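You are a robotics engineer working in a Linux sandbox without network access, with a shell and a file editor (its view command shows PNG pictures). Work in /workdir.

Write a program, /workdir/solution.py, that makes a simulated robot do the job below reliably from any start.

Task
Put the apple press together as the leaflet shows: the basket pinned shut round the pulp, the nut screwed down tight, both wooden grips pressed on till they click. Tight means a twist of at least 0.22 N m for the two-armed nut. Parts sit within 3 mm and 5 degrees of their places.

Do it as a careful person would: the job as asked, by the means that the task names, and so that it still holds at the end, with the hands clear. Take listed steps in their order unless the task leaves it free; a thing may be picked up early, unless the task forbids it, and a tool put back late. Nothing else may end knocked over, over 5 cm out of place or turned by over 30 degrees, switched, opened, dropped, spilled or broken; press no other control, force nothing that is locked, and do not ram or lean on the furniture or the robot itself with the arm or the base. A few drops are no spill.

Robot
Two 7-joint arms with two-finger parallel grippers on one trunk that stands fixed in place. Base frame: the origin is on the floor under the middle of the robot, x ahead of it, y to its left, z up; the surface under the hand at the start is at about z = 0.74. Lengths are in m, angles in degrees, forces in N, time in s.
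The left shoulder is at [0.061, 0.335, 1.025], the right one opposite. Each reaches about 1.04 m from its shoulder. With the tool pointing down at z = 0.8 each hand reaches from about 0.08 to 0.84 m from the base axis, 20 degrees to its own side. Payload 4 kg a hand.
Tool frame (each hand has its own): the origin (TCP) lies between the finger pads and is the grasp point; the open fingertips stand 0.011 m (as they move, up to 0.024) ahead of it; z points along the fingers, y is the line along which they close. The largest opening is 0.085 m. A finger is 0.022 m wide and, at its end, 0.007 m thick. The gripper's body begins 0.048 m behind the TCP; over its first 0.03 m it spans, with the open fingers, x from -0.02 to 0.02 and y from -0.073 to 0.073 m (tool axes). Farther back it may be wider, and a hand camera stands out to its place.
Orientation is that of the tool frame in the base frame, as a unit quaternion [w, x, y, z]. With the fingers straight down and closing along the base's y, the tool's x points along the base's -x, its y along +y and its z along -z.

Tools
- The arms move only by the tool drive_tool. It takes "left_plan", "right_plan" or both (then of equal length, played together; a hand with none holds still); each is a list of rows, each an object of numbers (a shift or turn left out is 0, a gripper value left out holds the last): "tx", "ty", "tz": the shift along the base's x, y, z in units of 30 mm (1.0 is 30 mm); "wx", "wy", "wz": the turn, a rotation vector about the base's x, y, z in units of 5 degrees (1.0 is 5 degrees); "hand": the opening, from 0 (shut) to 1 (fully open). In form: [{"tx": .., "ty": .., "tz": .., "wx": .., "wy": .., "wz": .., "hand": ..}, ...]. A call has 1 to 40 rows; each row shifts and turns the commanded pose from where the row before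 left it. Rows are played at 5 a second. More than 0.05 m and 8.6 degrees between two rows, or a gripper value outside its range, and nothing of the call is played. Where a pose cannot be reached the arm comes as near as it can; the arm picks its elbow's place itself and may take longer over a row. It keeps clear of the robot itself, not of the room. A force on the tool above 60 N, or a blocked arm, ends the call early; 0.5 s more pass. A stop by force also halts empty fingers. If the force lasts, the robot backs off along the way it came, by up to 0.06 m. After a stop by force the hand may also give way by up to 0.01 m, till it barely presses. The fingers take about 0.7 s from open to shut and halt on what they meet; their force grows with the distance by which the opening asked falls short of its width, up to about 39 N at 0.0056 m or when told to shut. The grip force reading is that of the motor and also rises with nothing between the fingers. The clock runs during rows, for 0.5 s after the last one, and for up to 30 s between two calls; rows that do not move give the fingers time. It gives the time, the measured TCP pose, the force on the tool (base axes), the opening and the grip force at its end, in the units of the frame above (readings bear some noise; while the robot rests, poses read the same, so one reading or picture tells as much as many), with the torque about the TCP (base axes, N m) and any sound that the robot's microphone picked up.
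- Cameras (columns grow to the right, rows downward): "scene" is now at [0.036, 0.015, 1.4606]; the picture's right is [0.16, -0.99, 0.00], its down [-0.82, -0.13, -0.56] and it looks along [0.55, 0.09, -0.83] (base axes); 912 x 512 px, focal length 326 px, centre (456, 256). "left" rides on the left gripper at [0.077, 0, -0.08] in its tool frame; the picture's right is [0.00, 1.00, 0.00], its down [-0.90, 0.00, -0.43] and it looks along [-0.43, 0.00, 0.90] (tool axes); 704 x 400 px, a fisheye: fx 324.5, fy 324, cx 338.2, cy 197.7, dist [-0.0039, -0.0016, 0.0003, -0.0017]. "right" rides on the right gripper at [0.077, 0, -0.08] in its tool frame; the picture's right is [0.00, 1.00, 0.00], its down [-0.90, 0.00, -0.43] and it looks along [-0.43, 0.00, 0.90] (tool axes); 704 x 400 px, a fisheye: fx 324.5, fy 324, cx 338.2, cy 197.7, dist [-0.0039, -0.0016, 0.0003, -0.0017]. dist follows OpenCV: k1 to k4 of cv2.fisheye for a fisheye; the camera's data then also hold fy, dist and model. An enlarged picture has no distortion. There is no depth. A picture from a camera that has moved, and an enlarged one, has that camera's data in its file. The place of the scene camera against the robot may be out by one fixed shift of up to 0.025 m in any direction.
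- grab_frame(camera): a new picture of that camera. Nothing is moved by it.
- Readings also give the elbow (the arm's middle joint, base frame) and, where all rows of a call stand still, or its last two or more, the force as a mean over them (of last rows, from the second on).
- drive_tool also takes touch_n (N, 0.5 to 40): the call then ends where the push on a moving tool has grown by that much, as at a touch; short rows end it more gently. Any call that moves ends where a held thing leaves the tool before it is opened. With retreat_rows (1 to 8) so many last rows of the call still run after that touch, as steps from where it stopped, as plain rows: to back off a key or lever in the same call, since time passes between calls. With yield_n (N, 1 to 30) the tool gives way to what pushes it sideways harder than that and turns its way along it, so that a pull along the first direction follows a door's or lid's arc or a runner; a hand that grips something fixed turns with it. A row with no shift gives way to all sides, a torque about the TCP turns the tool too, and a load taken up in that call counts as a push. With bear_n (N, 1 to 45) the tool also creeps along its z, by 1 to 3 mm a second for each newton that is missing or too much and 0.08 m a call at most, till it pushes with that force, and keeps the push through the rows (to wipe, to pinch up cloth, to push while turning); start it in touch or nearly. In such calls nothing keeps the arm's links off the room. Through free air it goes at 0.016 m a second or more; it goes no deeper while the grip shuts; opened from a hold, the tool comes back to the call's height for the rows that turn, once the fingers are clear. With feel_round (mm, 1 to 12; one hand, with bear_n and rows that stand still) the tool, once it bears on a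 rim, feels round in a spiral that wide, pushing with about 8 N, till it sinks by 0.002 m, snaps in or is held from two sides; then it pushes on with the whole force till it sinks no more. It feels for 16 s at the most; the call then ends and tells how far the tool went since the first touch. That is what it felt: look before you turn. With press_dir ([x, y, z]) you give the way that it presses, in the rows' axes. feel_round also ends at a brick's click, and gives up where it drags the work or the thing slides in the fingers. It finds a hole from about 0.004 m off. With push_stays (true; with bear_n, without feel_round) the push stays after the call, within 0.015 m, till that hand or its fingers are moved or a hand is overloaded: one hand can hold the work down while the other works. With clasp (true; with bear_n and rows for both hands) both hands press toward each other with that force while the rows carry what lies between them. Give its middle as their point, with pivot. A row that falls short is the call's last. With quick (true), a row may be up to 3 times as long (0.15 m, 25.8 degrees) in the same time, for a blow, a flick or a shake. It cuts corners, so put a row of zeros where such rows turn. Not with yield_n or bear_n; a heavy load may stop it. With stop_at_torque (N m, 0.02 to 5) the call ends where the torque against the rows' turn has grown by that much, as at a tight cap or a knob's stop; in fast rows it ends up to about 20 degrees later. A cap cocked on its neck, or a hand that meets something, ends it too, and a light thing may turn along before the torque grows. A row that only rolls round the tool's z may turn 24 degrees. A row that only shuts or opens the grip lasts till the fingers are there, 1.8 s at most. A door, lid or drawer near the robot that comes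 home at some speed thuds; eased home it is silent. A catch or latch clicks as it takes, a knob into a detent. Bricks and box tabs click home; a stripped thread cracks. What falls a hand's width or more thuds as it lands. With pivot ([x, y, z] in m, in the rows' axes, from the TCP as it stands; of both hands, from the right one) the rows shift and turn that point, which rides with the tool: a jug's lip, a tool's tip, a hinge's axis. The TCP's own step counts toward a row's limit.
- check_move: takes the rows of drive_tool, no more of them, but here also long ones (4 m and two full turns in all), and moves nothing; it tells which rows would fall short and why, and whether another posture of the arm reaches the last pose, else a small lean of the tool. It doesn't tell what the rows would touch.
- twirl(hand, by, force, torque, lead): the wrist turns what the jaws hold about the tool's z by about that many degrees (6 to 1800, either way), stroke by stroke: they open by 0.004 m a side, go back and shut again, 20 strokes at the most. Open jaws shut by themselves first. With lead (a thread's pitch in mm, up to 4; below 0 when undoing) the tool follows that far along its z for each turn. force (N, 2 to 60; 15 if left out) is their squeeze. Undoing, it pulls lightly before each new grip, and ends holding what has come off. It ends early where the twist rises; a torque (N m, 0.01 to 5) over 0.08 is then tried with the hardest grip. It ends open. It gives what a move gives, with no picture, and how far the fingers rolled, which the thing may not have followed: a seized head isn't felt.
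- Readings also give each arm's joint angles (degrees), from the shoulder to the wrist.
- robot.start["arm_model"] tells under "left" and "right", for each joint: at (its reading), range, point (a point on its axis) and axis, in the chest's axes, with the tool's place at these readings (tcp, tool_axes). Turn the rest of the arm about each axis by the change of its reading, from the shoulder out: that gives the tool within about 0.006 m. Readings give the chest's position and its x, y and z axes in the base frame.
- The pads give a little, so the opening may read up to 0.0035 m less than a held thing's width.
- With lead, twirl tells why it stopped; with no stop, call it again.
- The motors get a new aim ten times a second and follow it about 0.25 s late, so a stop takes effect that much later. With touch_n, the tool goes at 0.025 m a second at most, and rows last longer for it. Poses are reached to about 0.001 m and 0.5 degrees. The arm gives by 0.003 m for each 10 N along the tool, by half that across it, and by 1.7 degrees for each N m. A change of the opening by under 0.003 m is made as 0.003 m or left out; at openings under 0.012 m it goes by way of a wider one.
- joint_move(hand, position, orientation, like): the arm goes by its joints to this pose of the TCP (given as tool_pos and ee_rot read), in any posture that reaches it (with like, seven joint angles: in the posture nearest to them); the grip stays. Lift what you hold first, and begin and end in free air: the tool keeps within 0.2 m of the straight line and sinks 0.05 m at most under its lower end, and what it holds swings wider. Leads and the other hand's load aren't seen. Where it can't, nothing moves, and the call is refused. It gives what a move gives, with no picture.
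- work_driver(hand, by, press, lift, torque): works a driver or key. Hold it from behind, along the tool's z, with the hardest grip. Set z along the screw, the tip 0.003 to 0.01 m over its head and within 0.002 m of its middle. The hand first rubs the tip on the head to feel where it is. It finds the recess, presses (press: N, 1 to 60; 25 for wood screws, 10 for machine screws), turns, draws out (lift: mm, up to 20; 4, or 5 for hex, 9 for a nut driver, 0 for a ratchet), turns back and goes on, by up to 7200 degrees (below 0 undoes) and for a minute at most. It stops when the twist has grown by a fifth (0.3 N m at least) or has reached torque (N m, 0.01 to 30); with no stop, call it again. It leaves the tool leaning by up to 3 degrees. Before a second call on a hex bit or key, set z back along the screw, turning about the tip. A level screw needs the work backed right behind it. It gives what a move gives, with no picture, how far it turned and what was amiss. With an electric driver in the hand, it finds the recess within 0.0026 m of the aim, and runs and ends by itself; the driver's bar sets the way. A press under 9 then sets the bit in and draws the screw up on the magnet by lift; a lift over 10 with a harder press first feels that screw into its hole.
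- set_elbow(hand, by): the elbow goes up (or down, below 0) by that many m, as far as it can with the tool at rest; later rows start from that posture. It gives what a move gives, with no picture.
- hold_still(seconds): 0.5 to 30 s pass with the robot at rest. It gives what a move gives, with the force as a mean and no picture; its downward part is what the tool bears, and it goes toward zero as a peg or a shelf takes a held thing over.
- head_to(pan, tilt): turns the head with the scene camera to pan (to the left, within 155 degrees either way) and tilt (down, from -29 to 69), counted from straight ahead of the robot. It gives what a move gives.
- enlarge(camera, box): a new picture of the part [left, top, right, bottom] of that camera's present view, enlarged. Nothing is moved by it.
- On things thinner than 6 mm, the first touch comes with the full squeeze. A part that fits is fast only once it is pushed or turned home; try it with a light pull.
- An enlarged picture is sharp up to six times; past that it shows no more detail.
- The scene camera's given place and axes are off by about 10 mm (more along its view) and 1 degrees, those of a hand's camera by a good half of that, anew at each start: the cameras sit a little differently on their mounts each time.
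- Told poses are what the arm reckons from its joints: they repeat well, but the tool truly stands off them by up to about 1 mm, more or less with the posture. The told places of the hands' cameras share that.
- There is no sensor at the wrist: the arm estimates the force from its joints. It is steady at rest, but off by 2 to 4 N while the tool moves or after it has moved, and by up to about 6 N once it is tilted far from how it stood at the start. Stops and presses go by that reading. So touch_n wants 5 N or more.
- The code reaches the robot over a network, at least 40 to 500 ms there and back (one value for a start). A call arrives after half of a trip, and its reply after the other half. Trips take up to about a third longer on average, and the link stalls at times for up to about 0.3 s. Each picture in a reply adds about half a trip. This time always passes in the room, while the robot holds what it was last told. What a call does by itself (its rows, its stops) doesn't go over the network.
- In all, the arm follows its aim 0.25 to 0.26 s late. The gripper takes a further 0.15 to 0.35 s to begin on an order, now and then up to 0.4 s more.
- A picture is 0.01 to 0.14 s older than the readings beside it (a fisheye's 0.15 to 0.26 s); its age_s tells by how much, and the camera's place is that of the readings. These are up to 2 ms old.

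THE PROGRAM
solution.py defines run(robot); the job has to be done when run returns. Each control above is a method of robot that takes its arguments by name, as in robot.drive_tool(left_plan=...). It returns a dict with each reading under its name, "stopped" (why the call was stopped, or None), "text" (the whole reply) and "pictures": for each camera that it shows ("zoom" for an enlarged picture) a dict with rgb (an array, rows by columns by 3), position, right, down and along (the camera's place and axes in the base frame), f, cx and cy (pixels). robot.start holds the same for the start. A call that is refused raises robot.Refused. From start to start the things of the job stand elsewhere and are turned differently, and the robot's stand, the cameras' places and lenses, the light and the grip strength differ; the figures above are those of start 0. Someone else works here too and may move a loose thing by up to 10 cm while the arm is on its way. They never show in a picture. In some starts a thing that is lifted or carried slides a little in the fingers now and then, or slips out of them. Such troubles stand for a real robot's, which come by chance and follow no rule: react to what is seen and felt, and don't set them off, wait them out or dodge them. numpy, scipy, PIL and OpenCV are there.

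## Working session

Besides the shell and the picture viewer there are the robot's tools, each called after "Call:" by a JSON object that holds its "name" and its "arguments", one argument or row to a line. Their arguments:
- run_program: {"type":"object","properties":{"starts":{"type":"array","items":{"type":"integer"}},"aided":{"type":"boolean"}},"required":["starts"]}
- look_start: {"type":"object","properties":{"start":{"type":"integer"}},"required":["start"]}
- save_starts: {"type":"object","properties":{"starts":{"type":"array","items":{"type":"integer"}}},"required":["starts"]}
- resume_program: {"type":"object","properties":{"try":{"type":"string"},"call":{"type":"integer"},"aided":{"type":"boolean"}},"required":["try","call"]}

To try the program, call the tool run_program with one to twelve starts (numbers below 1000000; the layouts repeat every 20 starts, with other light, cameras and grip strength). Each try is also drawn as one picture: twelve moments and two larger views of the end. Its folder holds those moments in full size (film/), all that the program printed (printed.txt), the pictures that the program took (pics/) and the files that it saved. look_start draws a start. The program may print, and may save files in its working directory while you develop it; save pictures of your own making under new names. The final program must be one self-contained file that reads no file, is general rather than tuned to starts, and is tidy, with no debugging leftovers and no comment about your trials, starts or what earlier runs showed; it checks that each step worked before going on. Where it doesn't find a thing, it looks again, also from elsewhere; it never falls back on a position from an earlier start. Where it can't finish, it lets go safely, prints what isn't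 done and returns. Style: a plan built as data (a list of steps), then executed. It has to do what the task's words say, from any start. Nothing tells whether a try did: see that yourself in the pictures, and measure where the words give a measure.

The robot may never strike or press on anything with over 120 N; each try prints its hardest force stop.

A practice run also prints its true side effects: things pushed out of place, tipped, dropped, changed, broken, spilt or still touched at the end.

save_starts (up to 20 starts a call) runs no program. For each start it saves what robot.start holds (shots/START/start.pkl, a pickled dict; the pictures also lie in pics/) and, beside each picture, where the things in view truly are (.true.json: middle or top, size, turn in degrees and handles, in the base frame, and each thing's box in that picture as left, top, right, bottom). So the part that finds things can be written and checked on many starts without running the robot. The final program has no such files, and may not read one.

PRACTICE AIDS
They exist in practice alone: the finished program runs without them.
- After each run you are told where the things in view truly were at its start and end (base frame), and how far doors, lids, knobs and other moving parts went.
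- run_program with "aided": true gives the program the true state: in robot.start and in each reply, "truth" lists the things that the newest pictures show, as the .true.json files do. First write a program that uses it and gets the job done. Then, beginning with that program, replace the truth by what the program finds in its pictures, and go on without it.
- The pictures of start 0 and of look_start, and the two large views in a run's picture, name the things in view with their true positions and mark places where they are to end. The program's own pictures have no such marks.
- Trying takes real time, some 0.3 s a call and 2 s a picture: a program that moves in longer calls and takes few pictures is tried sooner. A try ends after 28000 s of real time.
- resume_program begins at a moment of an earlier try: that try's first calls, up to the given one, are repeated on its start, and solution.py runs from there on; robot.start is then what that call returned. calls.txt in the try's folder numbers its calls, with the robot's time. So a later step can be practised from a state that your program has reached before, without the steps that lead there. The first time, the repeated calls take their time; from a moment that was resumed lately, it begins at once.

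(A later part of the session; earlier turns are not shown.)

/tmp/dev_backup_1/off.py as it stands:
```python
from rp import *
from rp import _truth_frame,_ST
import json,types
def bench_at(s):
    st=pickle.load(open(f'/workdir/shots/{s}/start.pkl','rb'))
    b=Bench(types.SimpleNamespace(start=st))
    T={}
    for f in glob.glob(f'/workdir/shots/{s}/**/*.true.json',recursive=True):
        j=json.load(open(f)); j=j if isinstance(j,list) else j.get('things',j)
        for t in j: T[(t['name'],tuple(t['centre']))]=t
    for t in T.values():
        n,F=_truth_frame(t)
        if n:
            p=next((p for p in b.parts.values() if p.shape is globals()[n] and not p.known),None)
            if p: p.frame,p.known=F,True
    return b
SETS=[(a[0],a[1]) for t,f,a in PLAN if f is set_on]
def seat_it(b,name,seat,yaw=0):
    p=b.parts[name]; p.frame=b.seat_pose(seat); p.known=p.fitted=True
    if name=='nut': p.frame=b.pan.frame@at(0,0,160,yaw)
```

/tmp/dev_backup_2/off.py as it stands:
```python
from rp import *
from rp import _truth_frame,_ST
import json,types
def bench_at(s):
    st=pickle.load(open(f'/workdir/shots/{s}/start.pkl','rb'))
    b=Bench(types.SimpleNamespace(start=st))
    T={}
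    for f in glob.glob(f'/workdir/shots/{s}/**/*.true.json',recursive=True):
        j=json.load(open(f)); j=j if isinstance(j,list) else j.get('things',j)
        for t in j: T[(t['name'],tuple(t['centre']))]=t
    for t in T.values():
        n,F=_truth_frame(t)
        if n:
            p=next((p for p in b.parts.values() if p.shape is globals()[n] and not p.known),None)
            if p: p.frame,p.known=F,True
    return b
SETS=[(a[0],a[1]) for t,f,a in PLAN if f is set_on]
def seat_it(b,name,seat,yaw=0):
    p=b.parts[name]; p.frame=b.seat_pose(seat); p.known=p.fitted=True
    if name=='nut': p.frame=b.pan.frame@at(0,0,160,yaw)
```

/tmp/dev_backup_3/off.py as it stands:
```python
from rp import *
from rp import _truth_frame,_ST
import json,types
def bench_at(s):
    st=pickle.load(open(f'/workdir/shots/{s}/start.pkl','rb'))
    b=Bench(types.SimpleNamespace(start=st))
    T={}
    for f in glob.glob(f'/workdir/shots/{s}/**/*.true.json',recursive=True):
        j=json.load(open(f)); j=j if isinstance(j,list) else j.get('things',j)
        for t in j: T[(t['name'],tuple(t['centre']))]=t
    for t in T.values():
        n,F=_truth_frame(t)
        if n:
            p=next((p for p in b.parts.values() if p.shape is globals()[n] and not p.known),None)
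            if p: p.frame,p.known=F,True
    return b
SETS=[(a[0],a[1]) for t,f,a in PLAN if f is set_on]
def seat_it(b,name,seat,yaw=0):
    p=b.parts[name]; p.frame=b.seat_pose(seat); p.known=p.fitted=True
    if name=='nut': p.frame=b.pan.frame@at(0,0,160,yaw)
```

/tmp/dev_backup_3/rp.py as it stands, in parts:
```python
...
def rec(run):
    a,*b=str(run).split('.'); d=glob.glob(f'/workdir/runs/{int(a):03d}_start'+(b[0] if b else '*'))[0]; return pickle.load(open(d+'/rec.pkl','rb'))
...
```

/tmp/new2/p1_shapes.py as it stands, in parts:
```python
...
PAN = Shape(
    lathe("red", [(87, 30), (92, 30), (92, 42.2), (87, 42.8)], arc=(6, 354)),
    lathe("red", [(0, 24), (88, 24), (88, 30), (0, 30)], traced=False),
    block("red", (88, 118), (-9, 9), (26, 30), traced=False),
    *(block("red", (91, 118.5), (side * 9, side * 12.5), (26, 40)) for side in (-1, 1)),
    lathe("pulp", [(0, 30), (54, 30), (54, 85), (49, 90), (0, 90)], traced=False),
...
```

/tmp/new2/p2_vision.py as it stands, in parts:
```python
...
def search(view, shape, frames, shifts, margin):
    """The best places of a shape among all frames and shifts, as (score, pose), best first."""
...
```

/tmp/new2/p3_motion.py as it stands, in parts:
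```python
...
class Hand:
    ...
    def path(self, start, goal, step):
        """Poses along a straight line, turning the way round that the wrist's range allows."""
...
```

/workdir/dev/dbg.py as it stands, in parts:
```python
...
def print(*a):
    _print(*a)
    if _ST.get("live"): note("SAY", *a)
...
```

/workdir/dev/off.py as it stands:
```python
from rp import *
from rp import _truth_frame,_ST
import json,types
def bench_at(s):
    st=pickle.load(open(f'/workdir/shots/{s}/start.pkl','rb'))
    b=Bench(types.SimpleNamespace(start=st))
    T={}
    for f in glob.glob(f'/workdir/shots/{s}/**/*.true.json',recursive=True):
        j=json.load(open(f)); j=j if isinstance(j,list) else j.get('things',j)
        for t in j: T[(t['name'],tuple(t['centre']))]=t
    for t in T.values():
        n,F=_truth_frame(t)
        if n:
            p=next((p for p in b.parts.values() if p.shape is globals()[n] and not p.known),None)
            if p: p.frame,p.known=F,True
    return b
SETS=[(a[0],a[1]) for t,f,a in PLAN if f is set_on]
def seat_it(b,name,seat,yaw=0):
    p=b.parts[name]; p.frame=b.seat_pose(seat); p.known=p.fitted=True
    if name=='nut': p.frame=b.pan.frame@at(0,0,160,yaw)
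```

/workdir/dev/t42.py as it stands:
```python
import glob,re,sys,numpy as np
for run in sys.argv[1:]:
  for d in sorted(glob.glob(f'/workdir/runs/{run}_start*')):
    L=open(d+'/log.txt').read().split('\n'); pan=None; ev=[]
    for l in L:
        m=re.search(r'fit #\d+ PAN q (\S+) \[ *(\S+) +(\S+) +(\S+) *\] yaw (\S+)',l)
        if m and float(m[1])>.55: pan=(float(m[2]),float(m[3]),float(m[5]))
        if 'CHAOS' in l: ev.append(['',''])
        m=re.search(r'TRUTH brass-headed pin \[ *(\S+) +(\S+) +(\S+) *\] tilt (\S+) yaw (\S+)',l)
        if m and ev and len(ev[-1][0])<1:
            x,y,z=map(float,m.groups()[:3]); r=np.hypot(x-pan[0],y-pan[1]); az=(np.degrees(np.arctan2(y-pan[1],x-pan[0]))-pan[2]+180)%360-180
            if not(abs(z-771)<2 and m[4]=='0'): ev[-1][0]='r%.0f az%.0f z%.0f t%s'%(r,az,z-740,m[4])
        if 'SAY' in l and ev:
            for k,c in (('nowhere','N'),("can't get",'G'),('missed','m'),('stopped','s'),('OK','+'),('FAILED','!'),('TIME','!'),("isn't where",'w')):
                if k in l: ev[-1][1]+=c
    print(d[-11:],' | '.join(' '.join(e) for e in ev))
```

Call:
{"name": "run_program", "arguments": {
  "starts": [40,41,42,43,44,45,46,47,48,49,50,51],
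  "aided": true
}}

```text
start 40: the program ran to its end; ended at 1076 s after 515 calls; force stops 0; side effects: none; picture: runs/037_start40/film.png
truly, at the start (base frame, m): iron press pan middle [0.515, 0.115, 0.83], turned -103.0 degrees; basket half with black eyes middle [0.586, 0.346, 0.783], turned -56.0 degrees; basket half with red eyes middle [0.391, 0.338, 0.783], turned 71.0 degrees; pressing disc middle [0.608, -0.074, 0.756], turned -81.0 degrees; thick steel washer middle [0.383, -0.198, 0.744], turned -112.0 degrees; brass-headed pin middle [0.452, 0.5, 0.771], turned -84.0 degrees; dark spacer block middle [0.406, -0.069, 0.747], turned -63.0 degrees; brass-headed pin middle [0.598, 0.518, 0.771], turned -84.0 degrees; dark spacer block middle [0.491, -0.094, 0.747], turned -72.0 degrees; two-armed nut middle [0.326, -0.141, 0.76], turned -93.0 degrees; wooden grip middle [0.477, -0.251, 0.761], turned -78.0 degrees; wooden grip middle [0.674, -0.283, 0.761], turned -125.0 degrees; leaflet middle [0.798, 0.113, 0.873], turned -95.0 degrees; pin holder middle [0.452, 0.5, 0.758], turned -84.0 degrees; pin holder middle [0.598, 0.518, 0.758], turned -84.0 degrees
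truly, at the end (base frame, m): iron press pan middle [0.515, 0.115, 0.83], turned -103.0 degrees; basket half with black eyes middle [0.556, 0.107, 0.813], turned -103.0 degrees; basket half with red eyes middle [0.501, 0.12, 0.813], turned 77.0 degrees; pressing disc middle [0.608, -0.074, 0.756], turned -81.0 degrees; thick steel washer middle [0.383, -0.198, 0.744], turned -112.0 degrees; brass-headed pin middle [0.547, 0.193, 0.838], turned 136.0 degrees; dark spacer block middle [0.406, -0.069, 0.747], turned -63.0 degrees; brass-headed pin middle [0.51, 0.035, 0.838], turned 161.0 degrees; dark spacer block middle [0.491, -0.094, 0.747], turned -72.0 degrees; two-armed nut middle [0.332, -0.146, 0.76], turned -80.0 degrees; wooden grip middle [0.477, -0.251, 0.761], turned -78.0 degrees; wooden grip middle [0.674, -0.283, 0.761], turned -125.0 degrees; leaflet middle [0.798, 0.113, 0.873], turned -95.0 degrees
OK first pin
OK second pin

start 41: the program ran to its end; ended at 527 s after 252 calls; force stops 0; side effects: none; picture: runs/037_start41/film.png
truly, at the start (base frame, m): iron press pan middle [0.433, 0.087, 0.83], turned -92.0 degrees; basket half with black eyes middle [0.586, 0.322, 0.783], turned -106.0 degrees; basket half with red eyes middle [0.359, 0.367, 0.783], turned 106.0 degrees; pressing disc middle [0.591, -0.087, 0.756], turned -90.0 degrees; thick steel washer middle [0.411, -0.263, 0.744], turned -121.0 degrees; brass-headed pin middle [0.47, 0.403, 0.771], turned -105.0 degrees; dark spacer block middle [0.454, -0.056, 0.747], turned -81.0 degrees; brass-headed pin middle [0.445, 0.514, 0.771], turned -105.0 degrees; dark spacer block middle [0.396, -0.136, 0.747], turned -78.0 degrees; two-armed nut middle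 [0.314, -0.128, 0.76], turned -82.0 degrees; wooden grip middle [0.649, -0.19, 0.761], turned -107.0 degrees; wooden grip middle [0.476, -0.255, 0.761], turned -65.0 degrees; pin holder middle [0.47, 0.403, 0.758], turned -105.0 degrees; pin holder middle [0.445, 0.514, 0.758], turned -105.0 degrees; leaflet middle [0.811, 0.093, 0.873], turned -76.0 degrees
truly, at the end (base frame, m): iron press pan middle [0.433, 0.087, 0.83], turned -92.0 degrees; basket half with black eyes middle [0.475, 0.086, 0.813], turned -92.0 degrees; basket half with red eyes middle [0.418, 0.088, 0.813], turned 88.0 degrees; pressing disc middle [0.591, -0.087, 0.756], turned -90.0 degrees; thick steel washer middle [0.411, -0.263, 0.744], turned -121.0 degrees; brass-headed pin middle [0.444, 0.007, 0.838], turned -126.0 degrees; dark spacer block middle [0.454, -0.056, 0.747], turned -81.0 degrees; brass-headed pin middle [0.449, 0.168, 0.838], turned -141.0 degrees; dark spacer block middle [0.396, -0.136, 0.747], turned -78.0 degrees; two-armed nut middle [0.314, -0.128, 0.76], turned -82.0 degrees; wooden grip middle [0.649, -0.19, 0.761], turned -107.0 degrees; wooden grip middle [0.476, -0.255, 0.761], turned -65.0 degrees; pin holder middle [0.47, 0.402, 0.758], turned -105.0 degrees; leaflet middle [0.811, 0.093, 0.873], turned -76.0 degrees
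OK first pin
OK second pin

start 42: the program ran to its end; ended at 678 s after 275 calls; force stops 0; side effects: none; picture: runs/037_start42/film.png
truly, at the start (base frame, m): iron press pan middle [0.419, 0.096, 0.83], turned -65.0 degrees; basket half with black eyes middle [0.553, 0.342, 0.783], turned -84.0 degrees; basket half with red eyes middle [0.44, 0.334, 0.783], turned 87.0 degrees; pressing disc middle [0.547, -0.102, 0.756], turned -87.0 degrees; thick steel washer middle [0.396, -0.259, 0.744], turned -102.0 degrees; brass-headed pin middle [0.455, 0.513, 0.771], turned -96.0 degrees; dark spacer block middle [0.45, -0.07, 0.747], turned -90.0 degrees; brass-headed pin middle [0.675, 0.402, 0.771], turned -99.0 degrees; dark spacer block middle [0.449, -0.168, 0.747], turned -97.0 degrees; two-armed nut middle [0.369, -0.123, 0.76], turned -110.0 degrees; wooden grip middle [0.622, -0.225, 0.761], turned -78.0 degrees; wooden grip middle [0.667, -0.278, 0.761], turned -53.0 degrees; leaflet middle [0.739, 0.125, 0.873], turned -91.0 degrees
truly, at the end (base frame, m): iron press pan middle [0.419, 0.096, 0.83], turned -65.0 degrees; basket half with black eyes middle [0.457, 0.113, 0.813], turned -65.0 degrees; basket half with red eyes middle [0.406, 0.089, 0.813], turned 115.0 degrees; pressing disc middle [0.547, -0.102, 0.756], turned -87.0 degrees; thick steel washer middle [0.396, -0.259, 0.744], turned -102.0 degrees; brass-headed pin middle [0.519, 0.321, 0.747], turned 90.0 degrees; dark spacer block middle [0.45, -0.07, 0.747], turned -90.0 degrees; brass-headed pin middle [0.465, 0.028, 0.838], turned 140.0 degrees; dark spacer block middle [0.449, -0.168, 0.747], turned -97.0 degrees; two-armed nut middle [0.369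, -0.123, 0.76], turned -110.0 degrees; wooden grip middle [0.622, -0.225, 0.761], turned -78.0 degrees; wooden grip middle [0.667, -0.278, 0.761], turned -53.0 degrees; pin holder middle [0.455, 0.513, 0.758], turned -96.0 degrees; pin holder middle [0.675, 0.402, 0.758], turned -99.0 degrees; leaflet middle [0.756, 0.121, 0.873], turned -91.0 degrees
OK first pin
FAILED second pin

start 43: the program ran to its end; ended at 1235 s after 500 calls; force stops 0; side effects: none; picture: runs/037_start43/film.png
truly, at the start (base frame, m): iron press pan middle [0.537, 0.101, 0.83], turned -106.0 degrees; basket half with black eyes middle [0.517, 0.34, 0.783], turned -91.0 degrees; basket half with red eyes middle [0.352, 0.274, 0.783], turned 87.0 degrees; pressing disc middle [0.62, -0.103, 0.756], turned -109.0 degrees; thick steel washer middle [0.47, -0.239, 0.744], turned -57.0 degrees; brass-headed pin middle [0.412, 0.478, 0.771], turned -53.0 degrees; dark spacer block middle [0.489, -0.062, 0.747], turned -72.0 degrees; brass-headed pin middle [0.627, 0.366, 0.771], turned -85.0 degrees; dark spacer block middle [0.405, -0.107, 0.747], turned -68.0 degrees; two-armed nut middle [0.329, -0.134, 0.76], turned -93.0 degrees; wooden grip middle [0.54, -0.207, 0.761], turned -107.0 degrees; wooden grip middle [0.492, -0.167, 0.761], turned -54.0 degrees; pin holder middle [0.627, 0.366, 0.758], turned -85.0 degrees; pin holder middle [0.412, 0.478, 0.758], turned -53.0 degrees; leaflet middle [0.837, 0.069, 0.873], turned -94.0 degrees
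truly, at the end (base frame, m): iron press pan middle [0.537, 0.101, 0.83], turned -106.0 degrees; basket half with black eyes middle [0.577, 0.089, 0.813], turned -106.0 degrees; basket half with red eyes middle [0.523, 0.105, 0.813], turned 74.0 degrees; pressing disc middle [0.62, -0.103, 0.756], turned -109.0 degrees; thick steel washer middle [0.47, -0.239, 0.744], turned -57.0 degrees; brass-headed pin middle [0.546, 0.053, 0.848], turned -76.0 degrees; dark spacer block middle [0.489, -0.062, 0.747], turned -72.0 degrees; brass-headed pin middle [0.572, 0.174, 0.838], turned -112.0 degrees; dark spacer block middle [0.405, -0.107, 0.747], turned -68.0 degrees; two-armed nut middle [0.329, -0.134, 0.76], turned -93.0 degrees; wooden grip middle [0.54, -0.207, 0.761], turned -107.0 degrees; wooden grip middle [0.492, -0.167, 0.761], turned -54.0 degrees; leaflet middle [0.837, 0.069, 0.873], turned -94.0 degrees; pin holder middle [0.627, 0.366, 0.758], turned -85.0 degrees
FAILED first pin
OK second pin

start 44: the program ran to its end; ended at 755 s after 366 calls; force stops 0; side effects: none; picture: runs/037_start44/film.png
truly, at the start (base frame, m): iron press pan middle [0.517, 0.098, 0.83], turned -109.0 degrees; basket half with black eyes middle [0.656, 0.327, 0.783], turned -76.0 degrees; basket half with red eyes middle [0.475, 0.347, 0.783], turned 98.0 degrees; pressing disc middle [0.599, -0.111, 0.756], turned -85.0 degrees; thick steel washer middle [0.44, -0.236, 0.744], turned -82.0 degrees; brass-headed pin middle [0.351, 0.441, 0.771], turned -117.0 degrees; dark spacer block middle [0.334, -0.027, 0.747], turned -86.0 degrees; brass-headed pin middle [0.502, 0.508, 0.771], turned -120.0 degrees; dark spacer block middle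 [0.456, -0.163, 0.747], turned -67.0 degrees; two-armed nut middle [0.369, -0.157, 0.76], turned -109.0 degrees; wooden grip middle [0.533, -0.237, 0.761], turned -101.0 degrees; wooden grip middle [0.537, -0.308, 0.761], turned -97.0 degrees
truly, at the end (base frame, m): iron press pan middle [0.517, 0.098, 0.83], turned -109.0 degrees; basket half with black eyes middle [0.557, 0.084, 0.813], turned -109.0 degrees; basket half with red eyes middle [0.503, 0.102, 0.813], turned 71.0 degrees; pressing disc middle [0.599, -0.111, 0.756], turned -85.0 degrees; thick steel washer middle [0.44, -0.236, 0.744], turned -82.0 degrees; brass-headed pin middle [0.505, 0.017, 0.838], turned 117.0 degrees; dark spacer block middle [0.334, -0.027, 0.747], turned -86.0 degrees; brass-headed pin middle [0.556, 0.169, 0.838], turned 150.0 degrees; dark spacer block middle [0.456, -0.163, 0.747], turned -67.0 degrees; two-armed nut middle [0.369, -0.157, 0.76], turned -109.0 degrees; wooden grip middle [0.533, -0.237, 0.761], turned -101.0 degrees; wooden grip middle [0.537, -0.308, 0.761], turned -97.0 degrees; leaflet middle [0.828, 0.158, 0.873], turned -90.0 degrees
OK first pin
OK second pin

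start 45: the program ran to its end; ended at 750 s after 279 calls; force stops 0; side effects: none; picture: runs/037_start45/film.png
truly, at the start (base frame, m): iron press pan middle [0.508, 0.085, 0.83], turned -86.0 degrees; basket half with black eyes middle [0.58, 0.302, 0.783], turned -101.0 degrees; basket half with red eyes middle [0.381, 0.331, 0.783], turned 61.0 degrees; pressing disc middle [0.543, -0.143, 0.756], turned -90.0 degrees; thick steel washer middle [0.425, -0.266, 0.744], turned -86.0 degrees; brass-headed pin middle [0.369, 0.473, 0.771], turned -78.0 degrees; dark spacer block middle [0.442, -0.062, 0.747], turned -101.0 degrees; brass-headed pin middle [0.553, 0.504, 0.771], turned -109.0 degrees; dark spacer block middle [0.398, -0.149, 0.747], turned -76.0 degrees; two-armed nut middle [0.302, -0.067, 0.76], turned -99.0 degrees; wooden grip middle [0.667, -0.198, 0.761], turned -85.0 degrees; wooden grip middle [0.476, -0.243, 0.761], turned -122.0 degrees
truly, at the end (base frame, m): iron press pan middle [0.508, 0.085, 0.83], turned -86.0 degrees; basket half with black eyes middle [0.55, 0.088, 0.813], turned -86.0 degrees; basket half with red eyes middle [0.493, 0.084, 0.813], turned 95.0 degrees; pressing disc middle [0.543, -0.143, 0.756], turned -90.0 degrees; thick steel washer middle [0.425, -0.266, 0.744], turned -86.0 degrees; brass-headed pin middle [0.498, 0.154, 0.797], turned 174.0 degrees; dark spacer block middle [0.42, -0.067, 0.747], turned -123.0 degrees; brass-headed pin middle [0.411, -0.13, 0.747], turned -63.0 degrees; dark spacer block middle [0.413, -0.161, 0.747], turned -76.0 degrees; two-armed nut middle [0.302, -0.067, 0.76], turned -99.0 degrees; wooden grip middle [0.667, -0.198, 0.761],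 turned -85.0 degrees; wooden grip middle [0.476, -0.243, 0.761], turned -122.0 degrees; leaflet middle [0.807, 0.191, 0.873], turned -104.0 degrees; pin holder middle [0.369, 0.473, 0.758], turned -78.0 degrees; pin holder middle [0.553, 0.504, 0.758], turned -109.0 degrees
FAILED first pin
FAILED second pin

start 46: the program ran to its end; ended at 849 s after 361 calls; force stops 0; side effects: none; picture: runs/037_start46/film.png
truly, at the start (base frame, m): iron press pan middle [0.444, 0.064, 0.83], turned -88.0 degrees; basket half with black eyes middle [0.567, 0.305, 0.783], turned -93.0 degrees; basket half with red eyes middle [0.341, 0.278, 0.783], turned 85.0 degrees; pressing disc middle [0.569, -0.128, 0.756], turned -109.0 degrees; thick steel washer middle [0.436, -0.219, 0.744], turned -108.0 degrees; brass-headed pin middle [0.485, 0.428, 0.771], turned -89.0 degrees; dark spacer block middle [0.44, -0.073, 0.747], turned -97.0 degrees; brass-headed pin middle [0.417, 0.5, 0.771], turned -104.0 degrees; dark spacer block middle [0.433, -0.149, 0.747], turned -101.0 degrees; two-armed nut middle [0.359, -0.168, 0.76], turned -85.0 degrees; wooden grip middle [0.589, -0.26, 0.761], turned -118.0 degrees; wooden grip middle [0.497, -0.303, 0.761], turned -111.0 degrees; leaflet middle [0.799, 0.163, 0.873], turned -92.0 degrees
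truly, at the end (base frame, m): iron press pan middle [0.441, 0.062, 0.83], turned -89.0 degrees; basket half with black eyes middle [0.483, 0.063, 0.813], turned -89.0 degrees; basket half with red eyes middle [0.426, 0.061, 0.813], turned 91.0 degrees; pressing disc middle [0.569, -0.128, 0.756], turned -109.0 degrees; thick steel washer middle [0.436, -0.219, 0.744], turned -108.0 degrees; brass-headed pin middle [0.113, 0.173, 0.053], turned 47.0 degrees; dark spacer block middle [0.44, -0.073, 0.747], turned -97.0 degrees; brass-headed pin middle [0.453, 0.143, 0.838], turned 126.0 degrees; dark spacer block middle [0.433, -0.149, 0.747], turned -101.0 degrees; two-armed nut middle [0.359, -0.168, 0.76], turned -85.0 degrees; wooden grip middle [0.589, -0.26, 0.761], turned -118.0 degrees; wooden grip middle [0.497, -0.303, 0.761], turned -111.0 degrees; leaflet middle [0.799, 0.163, 0.873], turned -92.0 degrees
FAILED first pin
OK second pin

start 47: the program ran to its end; ended at 833 s after 379 calls; force stops 0; side effects: none; picture: runs/037_start47/film.png
truly, at the start (base frame, m): iron press pan middle [0.505, 0.102, 0.83], turned -98.0 degrees; basket half with black eyes middle [0.589, 0.314, 0.783], turned -96.0 degrees; basket half with red eyes middle [0.378, 0.33, 0.783], turned 108.0 degrees; pressing disc middle [0.608, -0.125, 0.756], turned -102.0 degrees; thick steel washer middle [0.408, -0.234, 0.744], turned -82.0 degrees; brass-headed pin middle [0.398, 0.481, 0.771], turned -104.0 degrees; dark spacer block middle [0.474, -0.043, 0.747], turned -91.0 degrees; brass-headed pin middle [0.568, 0.529, 0.771], turned -74.0 degrees; dark spacer block middle [0.459, -0.152, 0.747], turned -86.0 degrees; two-armed nut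 middle [0.341, -0.096, 0.76], turned -87.0 degrees; wooden grip middle [0.485, -0.283, 0.761], turned -79.0 degrees; wooden grip middle [0.627, -0.272, 0.761], turned -128.0 degrees; leaflet middle [0.773, 0.172, 0.873], turned -84.0 degrees
truly, at the end (base frame, m): iron press pan middle [0.505, 0.102, 0.83], turned -98.0 degrees; basket half with black eyes middle [0.546, 0.098, 0.813], turned -98.0 degrees; basket half with red eyes middle [0.491, 0.105, 0.813], turned 83.0 degrees; pressing disc middle [0.608, -0.125, 0.756], turned -102.0 degrees; thick steel washer middle [0.408, -0.234, 0.744], turned -82.0 degrees; brass-headed pin middle [0.48, 0.091, 0.847], turned 46.0 degrees; dark spacer block middle [0.474, -0.043, 0.747], turned -91.0 degrees; brass-headed pin middle [0.529, 0.181, 0.838], turned -168.0 degrees; dark spacer block middle [0.459, -0.152, 0.747], turned -86.0 degrees; two-armed nut middle [0.341, -0.096, 0.76], turned -87.0 degrees; wooden grip middle [0.485, -0.283, 0.761], turned -79.0 degrees; wooden grip middle [0.627, -0.272, 0.761], turned -128.0 degrees; leaflet middle [0.773, 0.172, 0.873], turned -84.0 degrees
Setback: the black-eyed half isn't where it was.
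FAILED first pin
OK second pin

start 48: the program ran to its end; ended at 762 s after 366 calls; force stops 0; side effects: none; picture: runs/037_start48/film.png
truly, at the start (base frame, m): iron press pan middle [0.47, 0.122, 0.83], turned -91.0 degrees; basket half with black eyes middle [0.591, 0.351, 0.783], turned -86.0 degrees; basket half with red eyes middle [0.372, 0.319, 0.783], turned 95.0 degrees; pressing disc middle [0.545, -0.09, 0.756], turned -88.0 degrees; thick steel washer middle [0.419, -0.211, 0.744], turned -90.0 degrees; brass-headed pin middle [0.465, 0.526, 0.771], turned -121.0 degrees; dark spacer block middle [0.415, -0.062, 0.747], turned -74.0 degrees; brass-headed pin middle [0.553, 0.511, 0.771], turned -111.0 degrees; dark spacer block middle [0.435, -0.149, 0.747], turned -92.0 degrees; two-armed nut middle [0.293, -0.126, 0.76], turned -88.0 degrees; wooden grip middle [0.485, -0.275, 0.761], turned -105.0 degrees; wooden grip middle [0.548, -0.21, 0.761], turned -72.0 degrees; leaflet middle [0.772, -0.008, 0.873], turned -106.0 degrees
truly, at the end (base frame, m): iron press pan middle [0.47, 0.122, 0.83], turned -91.0 degrees; basket half with black eyes middle [0.512, 0.122, 0.813], turned -91.0 degrees; basket half with red eyes middle [0.456, 0.122, 0.813], turned 89.0 degrees; pressing disc middle [0.545, -0.09, 0.756], turned -88.0 degrees; thick steel washer middle [0.419, -0.211, 0.744], turned -90.0 degrees; brass-headed pin middle [0.484, 0.202, 0.838], turned -14.0 degrees; dark spacer block middle [0.415, -0.062, 0.747], turned -74.0 degrees; brass-headed pin middle [0.548, 0.307, 0.767], turned -154.0 degrees; dark spacer block middle [0.435, -0.149, 0.747], turned -92.0 degrees; two-armed nut middle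 [0.293, -0.126, 0.76], turned -88.0 degrees; wooden grip middle [0.485, -0.275, 0.761], turned -105.0 degrees; wooden grip middle [0.548, -0.21, 0.761], turned -72.0 degrees; leaflet middle [0.772, -0.008, 0.873], turned -106.0 degrees; pin holder middle [0.553, 0.51, 0.758], turned -111.0 degrees; pin holder middle [0.465, 0.526, 0.758], turned -121.0 degrees
Setback: the black-eyed half isn't where it was.
FAILED first pin
OK second pin

start 49: the program ran to its end; ended at 1395 s after 564 calls; force stops 0; side effects: none; picture: runs/037_start49/film.png
truly, at the start (base frame, m): iron press pan middle [0.479, 0.092, 0.83], turned -83.0 degrees; basket half with black eyes middle [0.601, 0.352, 0.783], turned -79.0 degrees; basket half with red eyes middle [0.4, 0.339, 0.783], turned 51.0 degrees; pressing disc middle [0.582, -0.123, 0.756], turned -91.0 degrees; thick steel washer middle [0.343, -0.214, 0.744], turned -110.0 degrees; brass-headed pin middle [0.372, 0.516, 0.771], turned -103.0 degrees; dark spacer block middle [0.39, -0.068, 0.747], turned -85.0 degrees; brass-headed pin middle [0.645, 0.509, 0.771], turned -74.0 degrees; dark spacer block middle [0.462, -0.159, 0.747], turned -106.0 degrees; two-armed nut middle [0.3, -0.022, 0.76], turned -97.0 degrees; wooden grip middle [0.551, -0.229, 0.761], turned -121.0 degrees; wooden grip middle [0.548, -0.288, 0.761], turned -88.0 degrees
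truly, at the end (base frame, m): iron press pan middle [0.479, 0.092, 0.83], turned -83.0 degrees; basket half with black eyes middle [0.521, 0.098, 0.813], turned -83.0 degrees; basket half with red eyes middle [0.464, 0.09, 0.813], turned 98.0 degrees; pressing disc middle [0.582, -0.123, 0.756], turned -91.0 degrees; thick steel washer middle [0.343, -0.214, 0.744], turned -110.0 degrees; brass-headed pin middle [0.467, 0.194, 0.766], turned -176.0 degrees; dark spacer block middle [0.39, -0.068, 0.747], turned -85.0 degrees; brass-headed pin middle [0.503, 0.015, 0.838], turned -152.0 degrees; dark spacer block middle [0.462, -0.159, 0.747], turned -106.0 degrees; two-armed nut middle [0.3, -0.022, 0.76], turned -97.0 degrees; wooden grip middle [0.551, -0.229, 0.761], turned -121.0 degrees; wooden grip middle [0.548, -0.288, 0.761], turned -88.0 degrees; leaflet middle [0.771, 0.091, 0.873], turned -91.0 degrees; pin holder middle [0.372, 0.516, 0.758], turned -103.0 degrees; pin holder middle [0.645, 0.509, 0.758], turned -74.0 degrees
OK first pin
TIME second pin

start 50: the program ran to its end; ended at 1119 s after 500 calls; force stops 0; side effects: none; picture: runs/037_start50/film.png
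truly, at the start (base frame, m): iron press pan middle [0.419, 0.083, 0.83], turned -79.0 degrees; basket half with black eyes middle [0.524, 0.339, 0.783], turned -76.0 degrees; basket half with red eyes middle [0.349, 0.343, 0.783], turned 104.0 degrees; pressing disc middle [0.567, -0.133, 0.756], turned -85.0 degrees; thick steel washer middle [0.442, -0.257, 0.744], turned -96.0 degrees; brass-headed pin middle [0.412, 0.515, 0.771], turned -100.0 degrees; dark spacer block middle [0.449, -0.075, 0.747], turned -87.0 degrees; brass-headed pin middle [0.585, 0.509, 0.771], turned -78.0 degrees; dark spacer block middle [0.455, -0.158, 0.747], turned -96.0 degrees; two-armed nut middle [0.357, -0.145, 0.76], turned -127.0 degrees; wooden grip middle [0.588, -0.238, 0.761], turned -65.0 degrees; wooden grip middle [0.555, -0.332, 0.761], turned -118.0 degrees
truly, at the end (base frame, m): iron press pan middle [0.419, 0.083, 0.83], turned -79.0 degrees; basket half with black eyes middle [0.461, 0.091, 0.813], turned -79.0 degrees; basket half with red eyes middle [0.404, 0.08, 0.813], turned 101.0 degrees; pressing disc middle [0.567, -0.133, 0.756], turned -85.0 degrees; thick steel washer middle [0.442, -0.257, 0.744], turned -96.0 degrees; brass-headed pin middle [0.311, 0.253, 0.747], turned -163.0 degrees; dark spacer block middle [0.449, -0.075, 0.747], turned -87.0 degrees; brass-headed pin middle [0.6, 0.02, 0.767], turned 72.0 degrees; dark spacer block middle [0.455, -0.158, 0.747], turned -96.0 degrees; two-armed nut middle [0.357, -0.145, 0.76], turned -127.0 degrees; wooden grip middle [0.588, -0.238, 0.761], turned -65.0 degrees; wooden grip middle [0.555, -0.332, 0.761], turned -118.0 degrees; pin holder middle [0.412, 0.515, 0.758], turned -100.0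 degrees; pin holder middle [0.585, 0.509, 0.758], turned -78.0 degrees; leaflet middle [0.794, 0.006, 0.873], turned -92.0 degrees
FAILED first pin
TIME second pin

start 51: the program ran to its end; ended at 1123 s after 428 calls; force stops 0; side effects: none; picture: runs/037_start51/film.png
truly, at the start (base frame, m): iron press pan middle [0.436, 0.118, 0.83], turned -79.0 degrees; basket half with black eyes middle [0.582, 0.336, 0.783], turned -103.0 degrees; basket half with red eyes middle [0.458, 0.346, 0.783], turned 85.0 degrees; pressing disc middle [0.569, -0.135, 0.756], turned -99.0 degrees; thick steel washer middle [0.445, -0.23, 0.744], turned -90.0 degrees; brass-headed pin middle [0.355, 0.468, 0.771], turned -115.0 degrees; dark spacer block middle [0.459, -0.049, 0.747], turned -88.0 degrees; brass-headed pin middle [0.638, 0.489, 0.771], turned -88.0 degrees; dark spacer block middle [0.459, -0.123, 0.747], turned -84.0 degrees; two-armed nut middle [0.36, -0.114, 0.76], turned -90.0 degrees; wooden grip middle [0.676, -0.177, 0.761], turned -129.0 degrees; wooden grip middle [0.59, -0.247, 0.761], turned -94.0 degrees; leaflet middle [0.785, 0.088, 0.873], turned -100.0 degrees; pin holder middle [0.355, 0.468, 0.758], turned -115.0 degrees; pin holder middle [0.638, 0.489, 0.758], turned -88.0 degrees
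truly, at the end (base frame, m): iron press pan middle [0.436, 0.118, 0.83], turned -79.0 degrees; basket half with black eyes middle [0.477, 0.125, 0.813], turned -78.0 degrees; basket half with red eyes middle [0.421, 0.115, 0.813], turned 102.0 degrees; pressing disc middle [0.569, -0.135, 0.756], turned -99.0 degrees; thick steel washer middle [0.445, -0.23, 0.744], turned -90.0 degrees; brass-headed pin middle [0.457, 0.078, 0.837], turned -87.0 degrees; dark spacer block middle [0.459, -0.049, 0.747], turned -88.0 degrees; brass-headed pin middle [0.349, 0.213, 0.747], turned 119.0 degrees; dark spacer block middle [0.459, -0.123, 0.747], turned -84.0 degrees; two-armed nut middle [0.36, -0.114, 0.76], turned -90.0 degrees; wooden grip middle [0.676, -0.177, 0.761], turned -129.0 degrees; wooden grip middle [0.59, -0.247, 0.761], turned -94.0 degrees; pin holder middle [0.355, 0.468, 0.758], turned -115.0 degrees; pin holder middle [0.638, 0.489, 0.758], turned -88.0 degrees; leaflet middle [0.785, 0.088, 0.873], turned -100.0 degrees
FAILED first pin
TIME second pin
```

```bash
cd /workdir/dev && python t42.py 037
```

```text
037_start40 r112 az-92 z7 t90  | r102 az-127 z7 t90  | r284 az63 z14 t106 mG+ | r170 az-84 z7 t90 GG+
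037_start41 r107 az-80 z7 t90  | r79 az91 z98 t0 + | r120 az-148 z7 t90 +
037_start42 r89 az174 z48 t101 + | r236 az-89 z7 t90 mss!
037_start43 r330 az-53 z8 t85  | r110 az-34 z7 t90  | r45 az100 z108 t118 NNN! | r89 az-104 z47 t115 N+
037_start44 r145 az-18 z7 t90  | r194 az-66 z7 t90  | r119 az130 z7 t90 + | r125 az-128 z7 t90 +
037_start45 r120 az-105 z7 t90  | r226 az61 z7 t90 mmw! | r71 az-75 z57 t180 GGG!
037_start46 r236 az-87 z7 t90  | r361 az-19 z-687 t90 NNN! | r82 az-129 z43 t102 +
037_start47 r158 az-16 z7 t90  | r45 az29 z109 t119 NNN! | r221 az-96 z7 t90 +
037_start48 r183 az-68 z7 t90 ssG! | r126 az-92 z7 t90  | r197 az-108 z27 t180  | r208 az-99 z7 t90 +
037_start49 r120 az-140 z7 t90  | r168 az-112 z7 t90  | r136 az-113 z7 t90 m+ | r103 az-83 z26 t16 NN!
037_start50 r131 az166 z7 t90  | r161 az130 z7 t90 NNN! | r107 az-82 z7 t90  | r208 az-66 z7 t90 !
037_start51 r163 az-70 z7 t90 ss | r42 az89 z97 t90 NNN! | r121 az-46 z7 t90  | r121 az-94 z7 t90  | r137 az-53 z7 t90 !
```

```bash
cd /workdir/dev && cat > t47.py <<'EOF'
import glob,re,numpy as np,os
n=0; out=[]
for d in sorted(glob.glob('/workdir/runs/0*_start*')):
    if not os.path.exists(d+'/log.txt'): continue
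    t=open(d+'/log.txt').read()
    if 'CHAOS' in t or 'STEP press_home' not in t and 'Not done' not in t: continue
    n+=1; L=t.split('\n'); pan=None
    for i,l in enumerate(L):
        m=re.search(r'fit #\d+ PAN q (\S+) \[ *(\S+) +(\S+) +(\S+) *\]',l)
        if m and float(m[1])>.55: pan=np.array([float(m[2]),float(m[3])])
        m=re.search(r'SAY Setback: the (.*) slipped',l)
        if m:
            land='?'
            for k in L[i:i+1500]:
                q=re.search(r'> inspect '+m[1]+r' True \[ *(\S+) +(\S+) +(\S+) *\]',k)
                if q: land='r%.0f/z%.0f'%(np.linalg.norm(np.array([float(q[1]),float(q[2])])-pan),float(q[3])-740); break
                if '> sits '+m[1]+' True' in k: land='seat'; break
            out.append('%s %s %s'%(d.split('/')[-1].replace('_start','.')[1:],m[1].replace('first ','1').replace('second ','2').replace('-eyed half',''),land))
print(n,'runs;',len(out),'slips:',' | '.join(out))
EOF
python t47.py; timeout 400 python t40.py pulp | cut -c1-300; grep -E "SAY|CHAOS|stopped|reach|> plan" ../runs/037_start42/log.txt | tail -12 | cut -c1-260
```

```text
61 runs; 30 slips: 16.12 2spacer seat | 17.14 disc seat | 17.17 1pin seat | 17.17 1grip ? | 17.18 washer seat | 17.4 2pin ? | 17.7 2pin seat | 17.7 washer seat | 25.43 black r213/z34 | 25.45 disc r178/z16 | 25.45 2grip r218/z11 | 25.49 1spacer r161/z8 | 25.49 washer r193/z4 | 25.49 2grip r188/z11 | 26.54 2spacer r251/z8 | 26.54 nut r248/z19 | 26.54 1grip r122/z11 | 26.55 2spacer r173/z8 | 26.55 2grip r239/z11 | 27.60 washer r316/z3 | 27.60 nut r298/z20 | 27.61 1spacer r159/z8 | 27.66 1pin r255/z7 | 27.67 2pin r139/z5 | 27.67 washer r350/z4 | 32.72 1pin r140/z7 | 32.77 1pin r95/z7 | 32.77 washer r236/z4 | 32.81 1grip r294/z12 | 32.98 2grip r248/z10
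pulp ok 2/80 {'mmNN': 5, 'NN': 73, 'mm+': 1, '+': 1} | {(6, 105): 1, (15, 90): 1} | fails r16/az-109/ax-52/t90 r16/az-138/ax-84/t90 r17/az-65/ax108/t90 r18/az-82/ax115/t90 r18/az-98/ax45/t90 r19/az-108/ax-101/t90 r19/az-108/ax53/t90 r19/az-113/ax-61/t90 r19/az-142/ax95/t90 r19/az-45/ax-83/t90 r19/az
    first misses: BLACK:pad:at:3/0 RED_H:pad:at:12/2 BLACK:pad:at:13/1 RED_H:f3:at:3/3 BLACK:f2:at:6/1 BLACK:f3:at:3/3
 533.5   > plan second pin None cpu 0.0
 533.5   > plan second pin ('left', 'pitch 90', 'wrist -73', 'strain 0.20') cpu 1.0
 555.0 SAY Setback: the fingers missed the second pin
 582.6   > plan second pin None cpu 0.1
 582.6   > plan second pin ('left', 'pitch 90', 'wrist -78', 'strain 0.20') cpu 1.2
 644.8   > plan second pin ('right', 'pitch 30', 'wrist -57', 'strain 1.83') cpu 0.2
 659.7     #271 drive r [426.5 298.1 899.3] yaw 179.6 lean 57.6 F [-0.9, 0.9, -0.4] w 0.0352 j7 -116.6  ['right hand out of reach, approached as far as the arm can: row 29 (row 29: the arm would meet the other arm; short by 0.024 m and 2.0 degrees)']
 659.7 SAY Setback: the right arm was stopped on its way
 670.0   > plan second pin ('right', 'pitch 30', 'wrist -57', 'strain 1.83') cpu 0.2
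 678.1     #275 drive r [425.7 294.9 899.8] yaw 179.3 lean 57.4 F [-0.2, 1.5, -1.8] w 0.0352 j7 -113.0  ['right hand out of reach, approached as far as the arm can: row 29 (row 29: the arm would meet the other arm; short by 0.027 m and 2.0 degrees)']
 678.1 SAY Setback: the right arm was stopped on its way
 678.1 SAY FAILED second pin
```

```bash
cd /workdir && grep -E "SAY|CHAOS|TRUTH b|> plan|> inspect" runs/037_start50/log.txt | sed -n 5,24p | cut -c1-125; echo; awk '$1>330 && $1<480' runs/037_start50/log.txt | grep "> evidence" | cut -c1-105 | sort -k6 -r | head -4; echo 49; awk '$1>900' runs/037_start49/log.txt | grep -E "> evidence|> inspect" | grep -E "\[4[5-8].\.[0-9]* +(18|19|20).\." | cut -c1-105 | head -6;  echo 42; awk '$1>533 && $1<560' runs/037_start42/log.txt | grep -E "#[0-9]+ drive|TRUTH|see_load" | cut -c1-200
```

```text
 199.4   > plan first pin ('left', 'pitch 0', 'wrist 3', 'strain 0.00') cpu 1.3
 221.3 CHAOS first pin row 21 [490. 162. 898.] r 97
 227.7       TRUTH brass-headed pin [563.  79. 747.] tilt 90 yaw -103.0 foot 0.737
 227.7 SAY Setback: the first pin slipped out of the fingers
 254.1   > inspect first pin True [561.65  78.29 746.45] tilt 89 cpu 7.5
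 254.1   > plan first pin None cpu 0.1
 254.1   > plan first pin ('left', 'pitch 90', 'wrist 14', 'strain 0.01') cpu 1.3
 291.6       TRUTH brass-headed pin [604. 182. 747.] tilt 90 yaw -75.0 foot 0.737
 313.5   > inspect first pin True [602.83 180.83 746.89] tilt 88 cpu 1.7
 313.5   > plan first pin ('right', 'pitch 60', 'wrist -28', 'strain 0.18') cpu 0.2
 335.8 CHAOS first pin row 21 [496.  13. 906.] r 97
 342.2       TRUTH brass-headed pin [559. -14. 747.] tilt 90 yaw 170.0 foot 0.739
 342.2 SAY Setback: the first pin slipped out of the fingers
 369.3   > inspect first pin True [558.25 -13.52 747.  ] tilt 89 cpu 1.9
 369.3   > plan first pin None cpu 0.2
 369.3   > plan first pin ('left', 'pitch 60', 'wrist 114', 'strain 0.49') cpu 1.2
 404.3       TRUTH brass-headed pin [600.  20. 767.] tilt 0 yaw 72.0 foot 0.74
 433.6   > inspect first pin False [600.46  20.28 766.81] tilt 0 cpu 7.1
 447.3   > inspect first pin False [600.46  20.28 766.81] tilt 0 cpu 6.4
 486.7   > inspect first pin False [600.46  20.28 766.81] tilt 0 cpu 7.1

 354.3   > evidence first pin 0.96 q 0.98 score 0.98 share 1.00 tilt 91 [558. -13. 747.] {'doubt': 0.15} 
 354.3   > evidence first pin 0.96 q 0.98 score 0.98 share 1.00 tilt 90 [559. -13. 747.] {'doubt': 0.15} 
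 384.1   > evidence first pin 0.88 q 0.97 score 0.91 share 1.00 tilt 89 [558. -15. 747.]  cpu 0.0
 369.3   > evidence first pin 0.84 q 0.97 score 0.87 share 1.00 tilt 89 [558. -14. 747.]  cpu 0.0
49
 904.5   > evidence second pin 0.22 q 0.73 score 0.30 share 0.40 tilt 170 [453. 195. 767.] {'doubt': 0.15
 904.5   > evidence second pin 0.22 q 0.72 score 0.30 share 0.41 tilt 170 [453. 195. 767.] {'doubt': 0.15
 945.4   > evidence second pin 0.42 q 0.60 score 0.70 share 0.75 tilt 92 [467. 187. 748.] {'doubt': 0.15}
1092.1   > evidence second pin 0.44 q 0.69 score 0.64 share 0.86 tilt 177 [465. 189. 767.] {'doubt': 0.15
1092.1   > evidence second pin 0.45 q 0.70 score 0.64 share 0.88 tilt 177 [464. 189. 767.] {'doubt': 0.15
1092.1   > evidence second pin 0.00 q 0.42 score 0.55 share 0.88 tilt 173 [466. 193. 767.] {'doubt': 0.15
42
 533.5     #218 drive l [316.  411.9 842.4] yaw 106.2 lean 42.7 F [-1.0, -1.3, 1.8] w 0.0852 j7 146.6  
 540.4     #220 drive l [316.  412.  842.5] yaw 106.2 lean 42.7 F [-1.0, -1.3, 1.7] w 0.0744 j7 146.6  
 542.9     #221 drive l [305.6 387.6 793.6] yaw 105.3 lean 60.6 F [0.9, -3.2, 0.5] w 0.0744 j7 160.6  
 545.2     #223 drive l [312.2 372.2 783.4] yaw 105.4 lean 61.5 F [0.7, -3.1, 0.6] w 0.0744 j7 157.2  
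 548.5     #224 drive l [324.8 330.5 759.3] yaw 105.7 lean 61.5 F [0.1, -2.2, 0.2] w 0.0744 j7 151.2 {'touch_n': 6} 
 551.0     #225 drive l [324.5 330.7 760.6] yaw 105.6 lean 61.7 F [1.1, -2.4, 2.2] w 0.0224 j7 151.4  
 552.9       TRUTH brass-headed pin [346. 312. 747.] tilt 90 yaw 100.0 foot 0.737
 552.9     #226 drive l [324.7 330.8 759.7] yaw 105.6 lean 61.6 F [-0.1, -3.4, -0.4] w 0.0744 j7 151.4  
 555.0     #227 drive l [307.5 389.8 792.6] yaw 105.6 lean 61.6 F [0.8, -4.6, -1.9] w 0.0744 j7 149.8  
```

```bash
cd /workdir/dev && cat > t48.py <<'EOF'
from rp import *
import re
for run,lo,hi in (('35.44',345,425),):
    st,R=rec(run)
    for i,(n,k,r) in enumerate(R):
        if n!='enlarge' and lo<r['time_s']<hi:
            h=k.get('hand') or ('left' if 'left_plan' in k else 'right')
            print(i+1,'%.0f'%r['time_s'],n[:5],h[0],np.round(r[h+'_tool_pos'],2),np.round(r[h+'_joint angles']).astype(int),'w%.0f'%(r[h+'_grip_width']*1000),'REACH'*('out of reach' in r['text']))
EOF
python t48.py; grep -E "out of reach" ../runs/037_start{48,51}/log.txt | sed -e 's/.*start//' -e 's/F \[[^]]*\]//' -e 's/hand out of reach, approached as far as the arm can//' | cut -c1-215; grep -c joint ../runs/037_start*/log.txt | tr '\n' ' ' | sed 's/..\/runs\/037_start//g; s/\/log.txt//g'; grep -l refused ../runs/03[457]*/log.txt
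```

```text
171 347 drive l [0.58 0.27 0.85] [ 13  39 -19 118 -83 -46  39] w85 
173 358 drive l [0.42 0.6  1.12] [ -74   34  -74   69 -147  -99  159] w85 
174 360 drive l [0.42 0.6  1.12] [ -74   34  -74   68 -146  -99  159] w85 
175 370 joint l [0.42 0.6  1.12] [-30  19  11  70  -4  91  10] w85 
176 372 drive l [0.42 0.6  1.12] [-30  19  11  70  -4  91  10] w35 
177 377 drive l [0.58 0.35 0.8 ] [-66  89 -68 134 -10 -49  95] w35 
179 379 drive l [0.6  0.34 0.79] [-64  90 -67 130 -10 -46  95] w35 
180 382 drive l [0.64 0.33 0.76] [-59  94 -67 123  -9 -44  95] w35 
181 384 drive l [0.64 0.33 0.76] [-60  93 -66 123  -9 -44  95] w15 
183 387 drive l [0.64 0.33 0.78] [-60  91 -68 124 -11 -44  95] w15 
184 394 drive l [0.57 0.18 0.93] [ -25   65  -75   66 -149  -86   90] w0 
185 399 drive l [0.42 0.6  1.12] [ -76   44  -93   69 -134 -107  149] w0 
186 401 drive l [0.42 0.6  1.12] [ -76   44  -93   69 -134 -107  149] w0 
187 402 drive l [0.42 0.6  1.12] [ -75   44  -93   69 -134 -107  149] w0 
188 416 joint l [0.42 0.6  1.12] [-31  18   9  71  -3  91   9] w0 
189 420 drive l [0.49 0.09 1.01] [ 23  17 -17  98  22  52 -51] w0 
190 422 drive l [0.49 0.09 1.01] [ 23  17 -17  98  22  52 -51] w85 
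48/log.txt: 378.8     #162 drive r [426.4 295.6 900.8] yaw 178.6 lean 56.8  w 0.0351 j7 -114.5  ['right : row 27 (row 27: the arm would meet the other arm; short by 0.024 m and 2.0 degrees)']
48/log.txt: 393.8     #166 drive r [426.4 293.6 899.7] yaw 178.4 lean 56.8  w 0.0351 j7 -112.0  ['right : row 27 (row 27: the arm would meet the other arm; short by 0.027 m and 2.0 degrees)']
51/log.txt: 359.8     #147 drive r [428.8 293.9 899.3] yaw 178.6 lean 57.7  w 0.0347 j7 -115.4  ['right : row 28 (row 28: the arm would meet the other arm; short by 0.009 m and 1.0 degrees)']
51/log.txt: 376.5     #151 drive r [428.5 291.7 899.5] yaw 178.3 lean 57.7  w 0.0347 j7 -114.7  ['right : row 28 (row 28: the arm would meet the other arm; short by 0.011 m and 1.0 degrees)']
51/log.txt: 563.3     #215 drive l [ 419.7  588.7 1119.5] yaw -150.3 lean 0.8  w 0.0853 j7 42.7  ['left : row 16 (row 16: joint 1 at its end (1 is at the shoulder); short by 0.011 m and 1.0 degrees)']
40:0 41:0 42:1 43:3 44:0 45:0 46:0 47:0 48:2 49:1 50:0 51:4 ../runs/035_start44/log.txt
```

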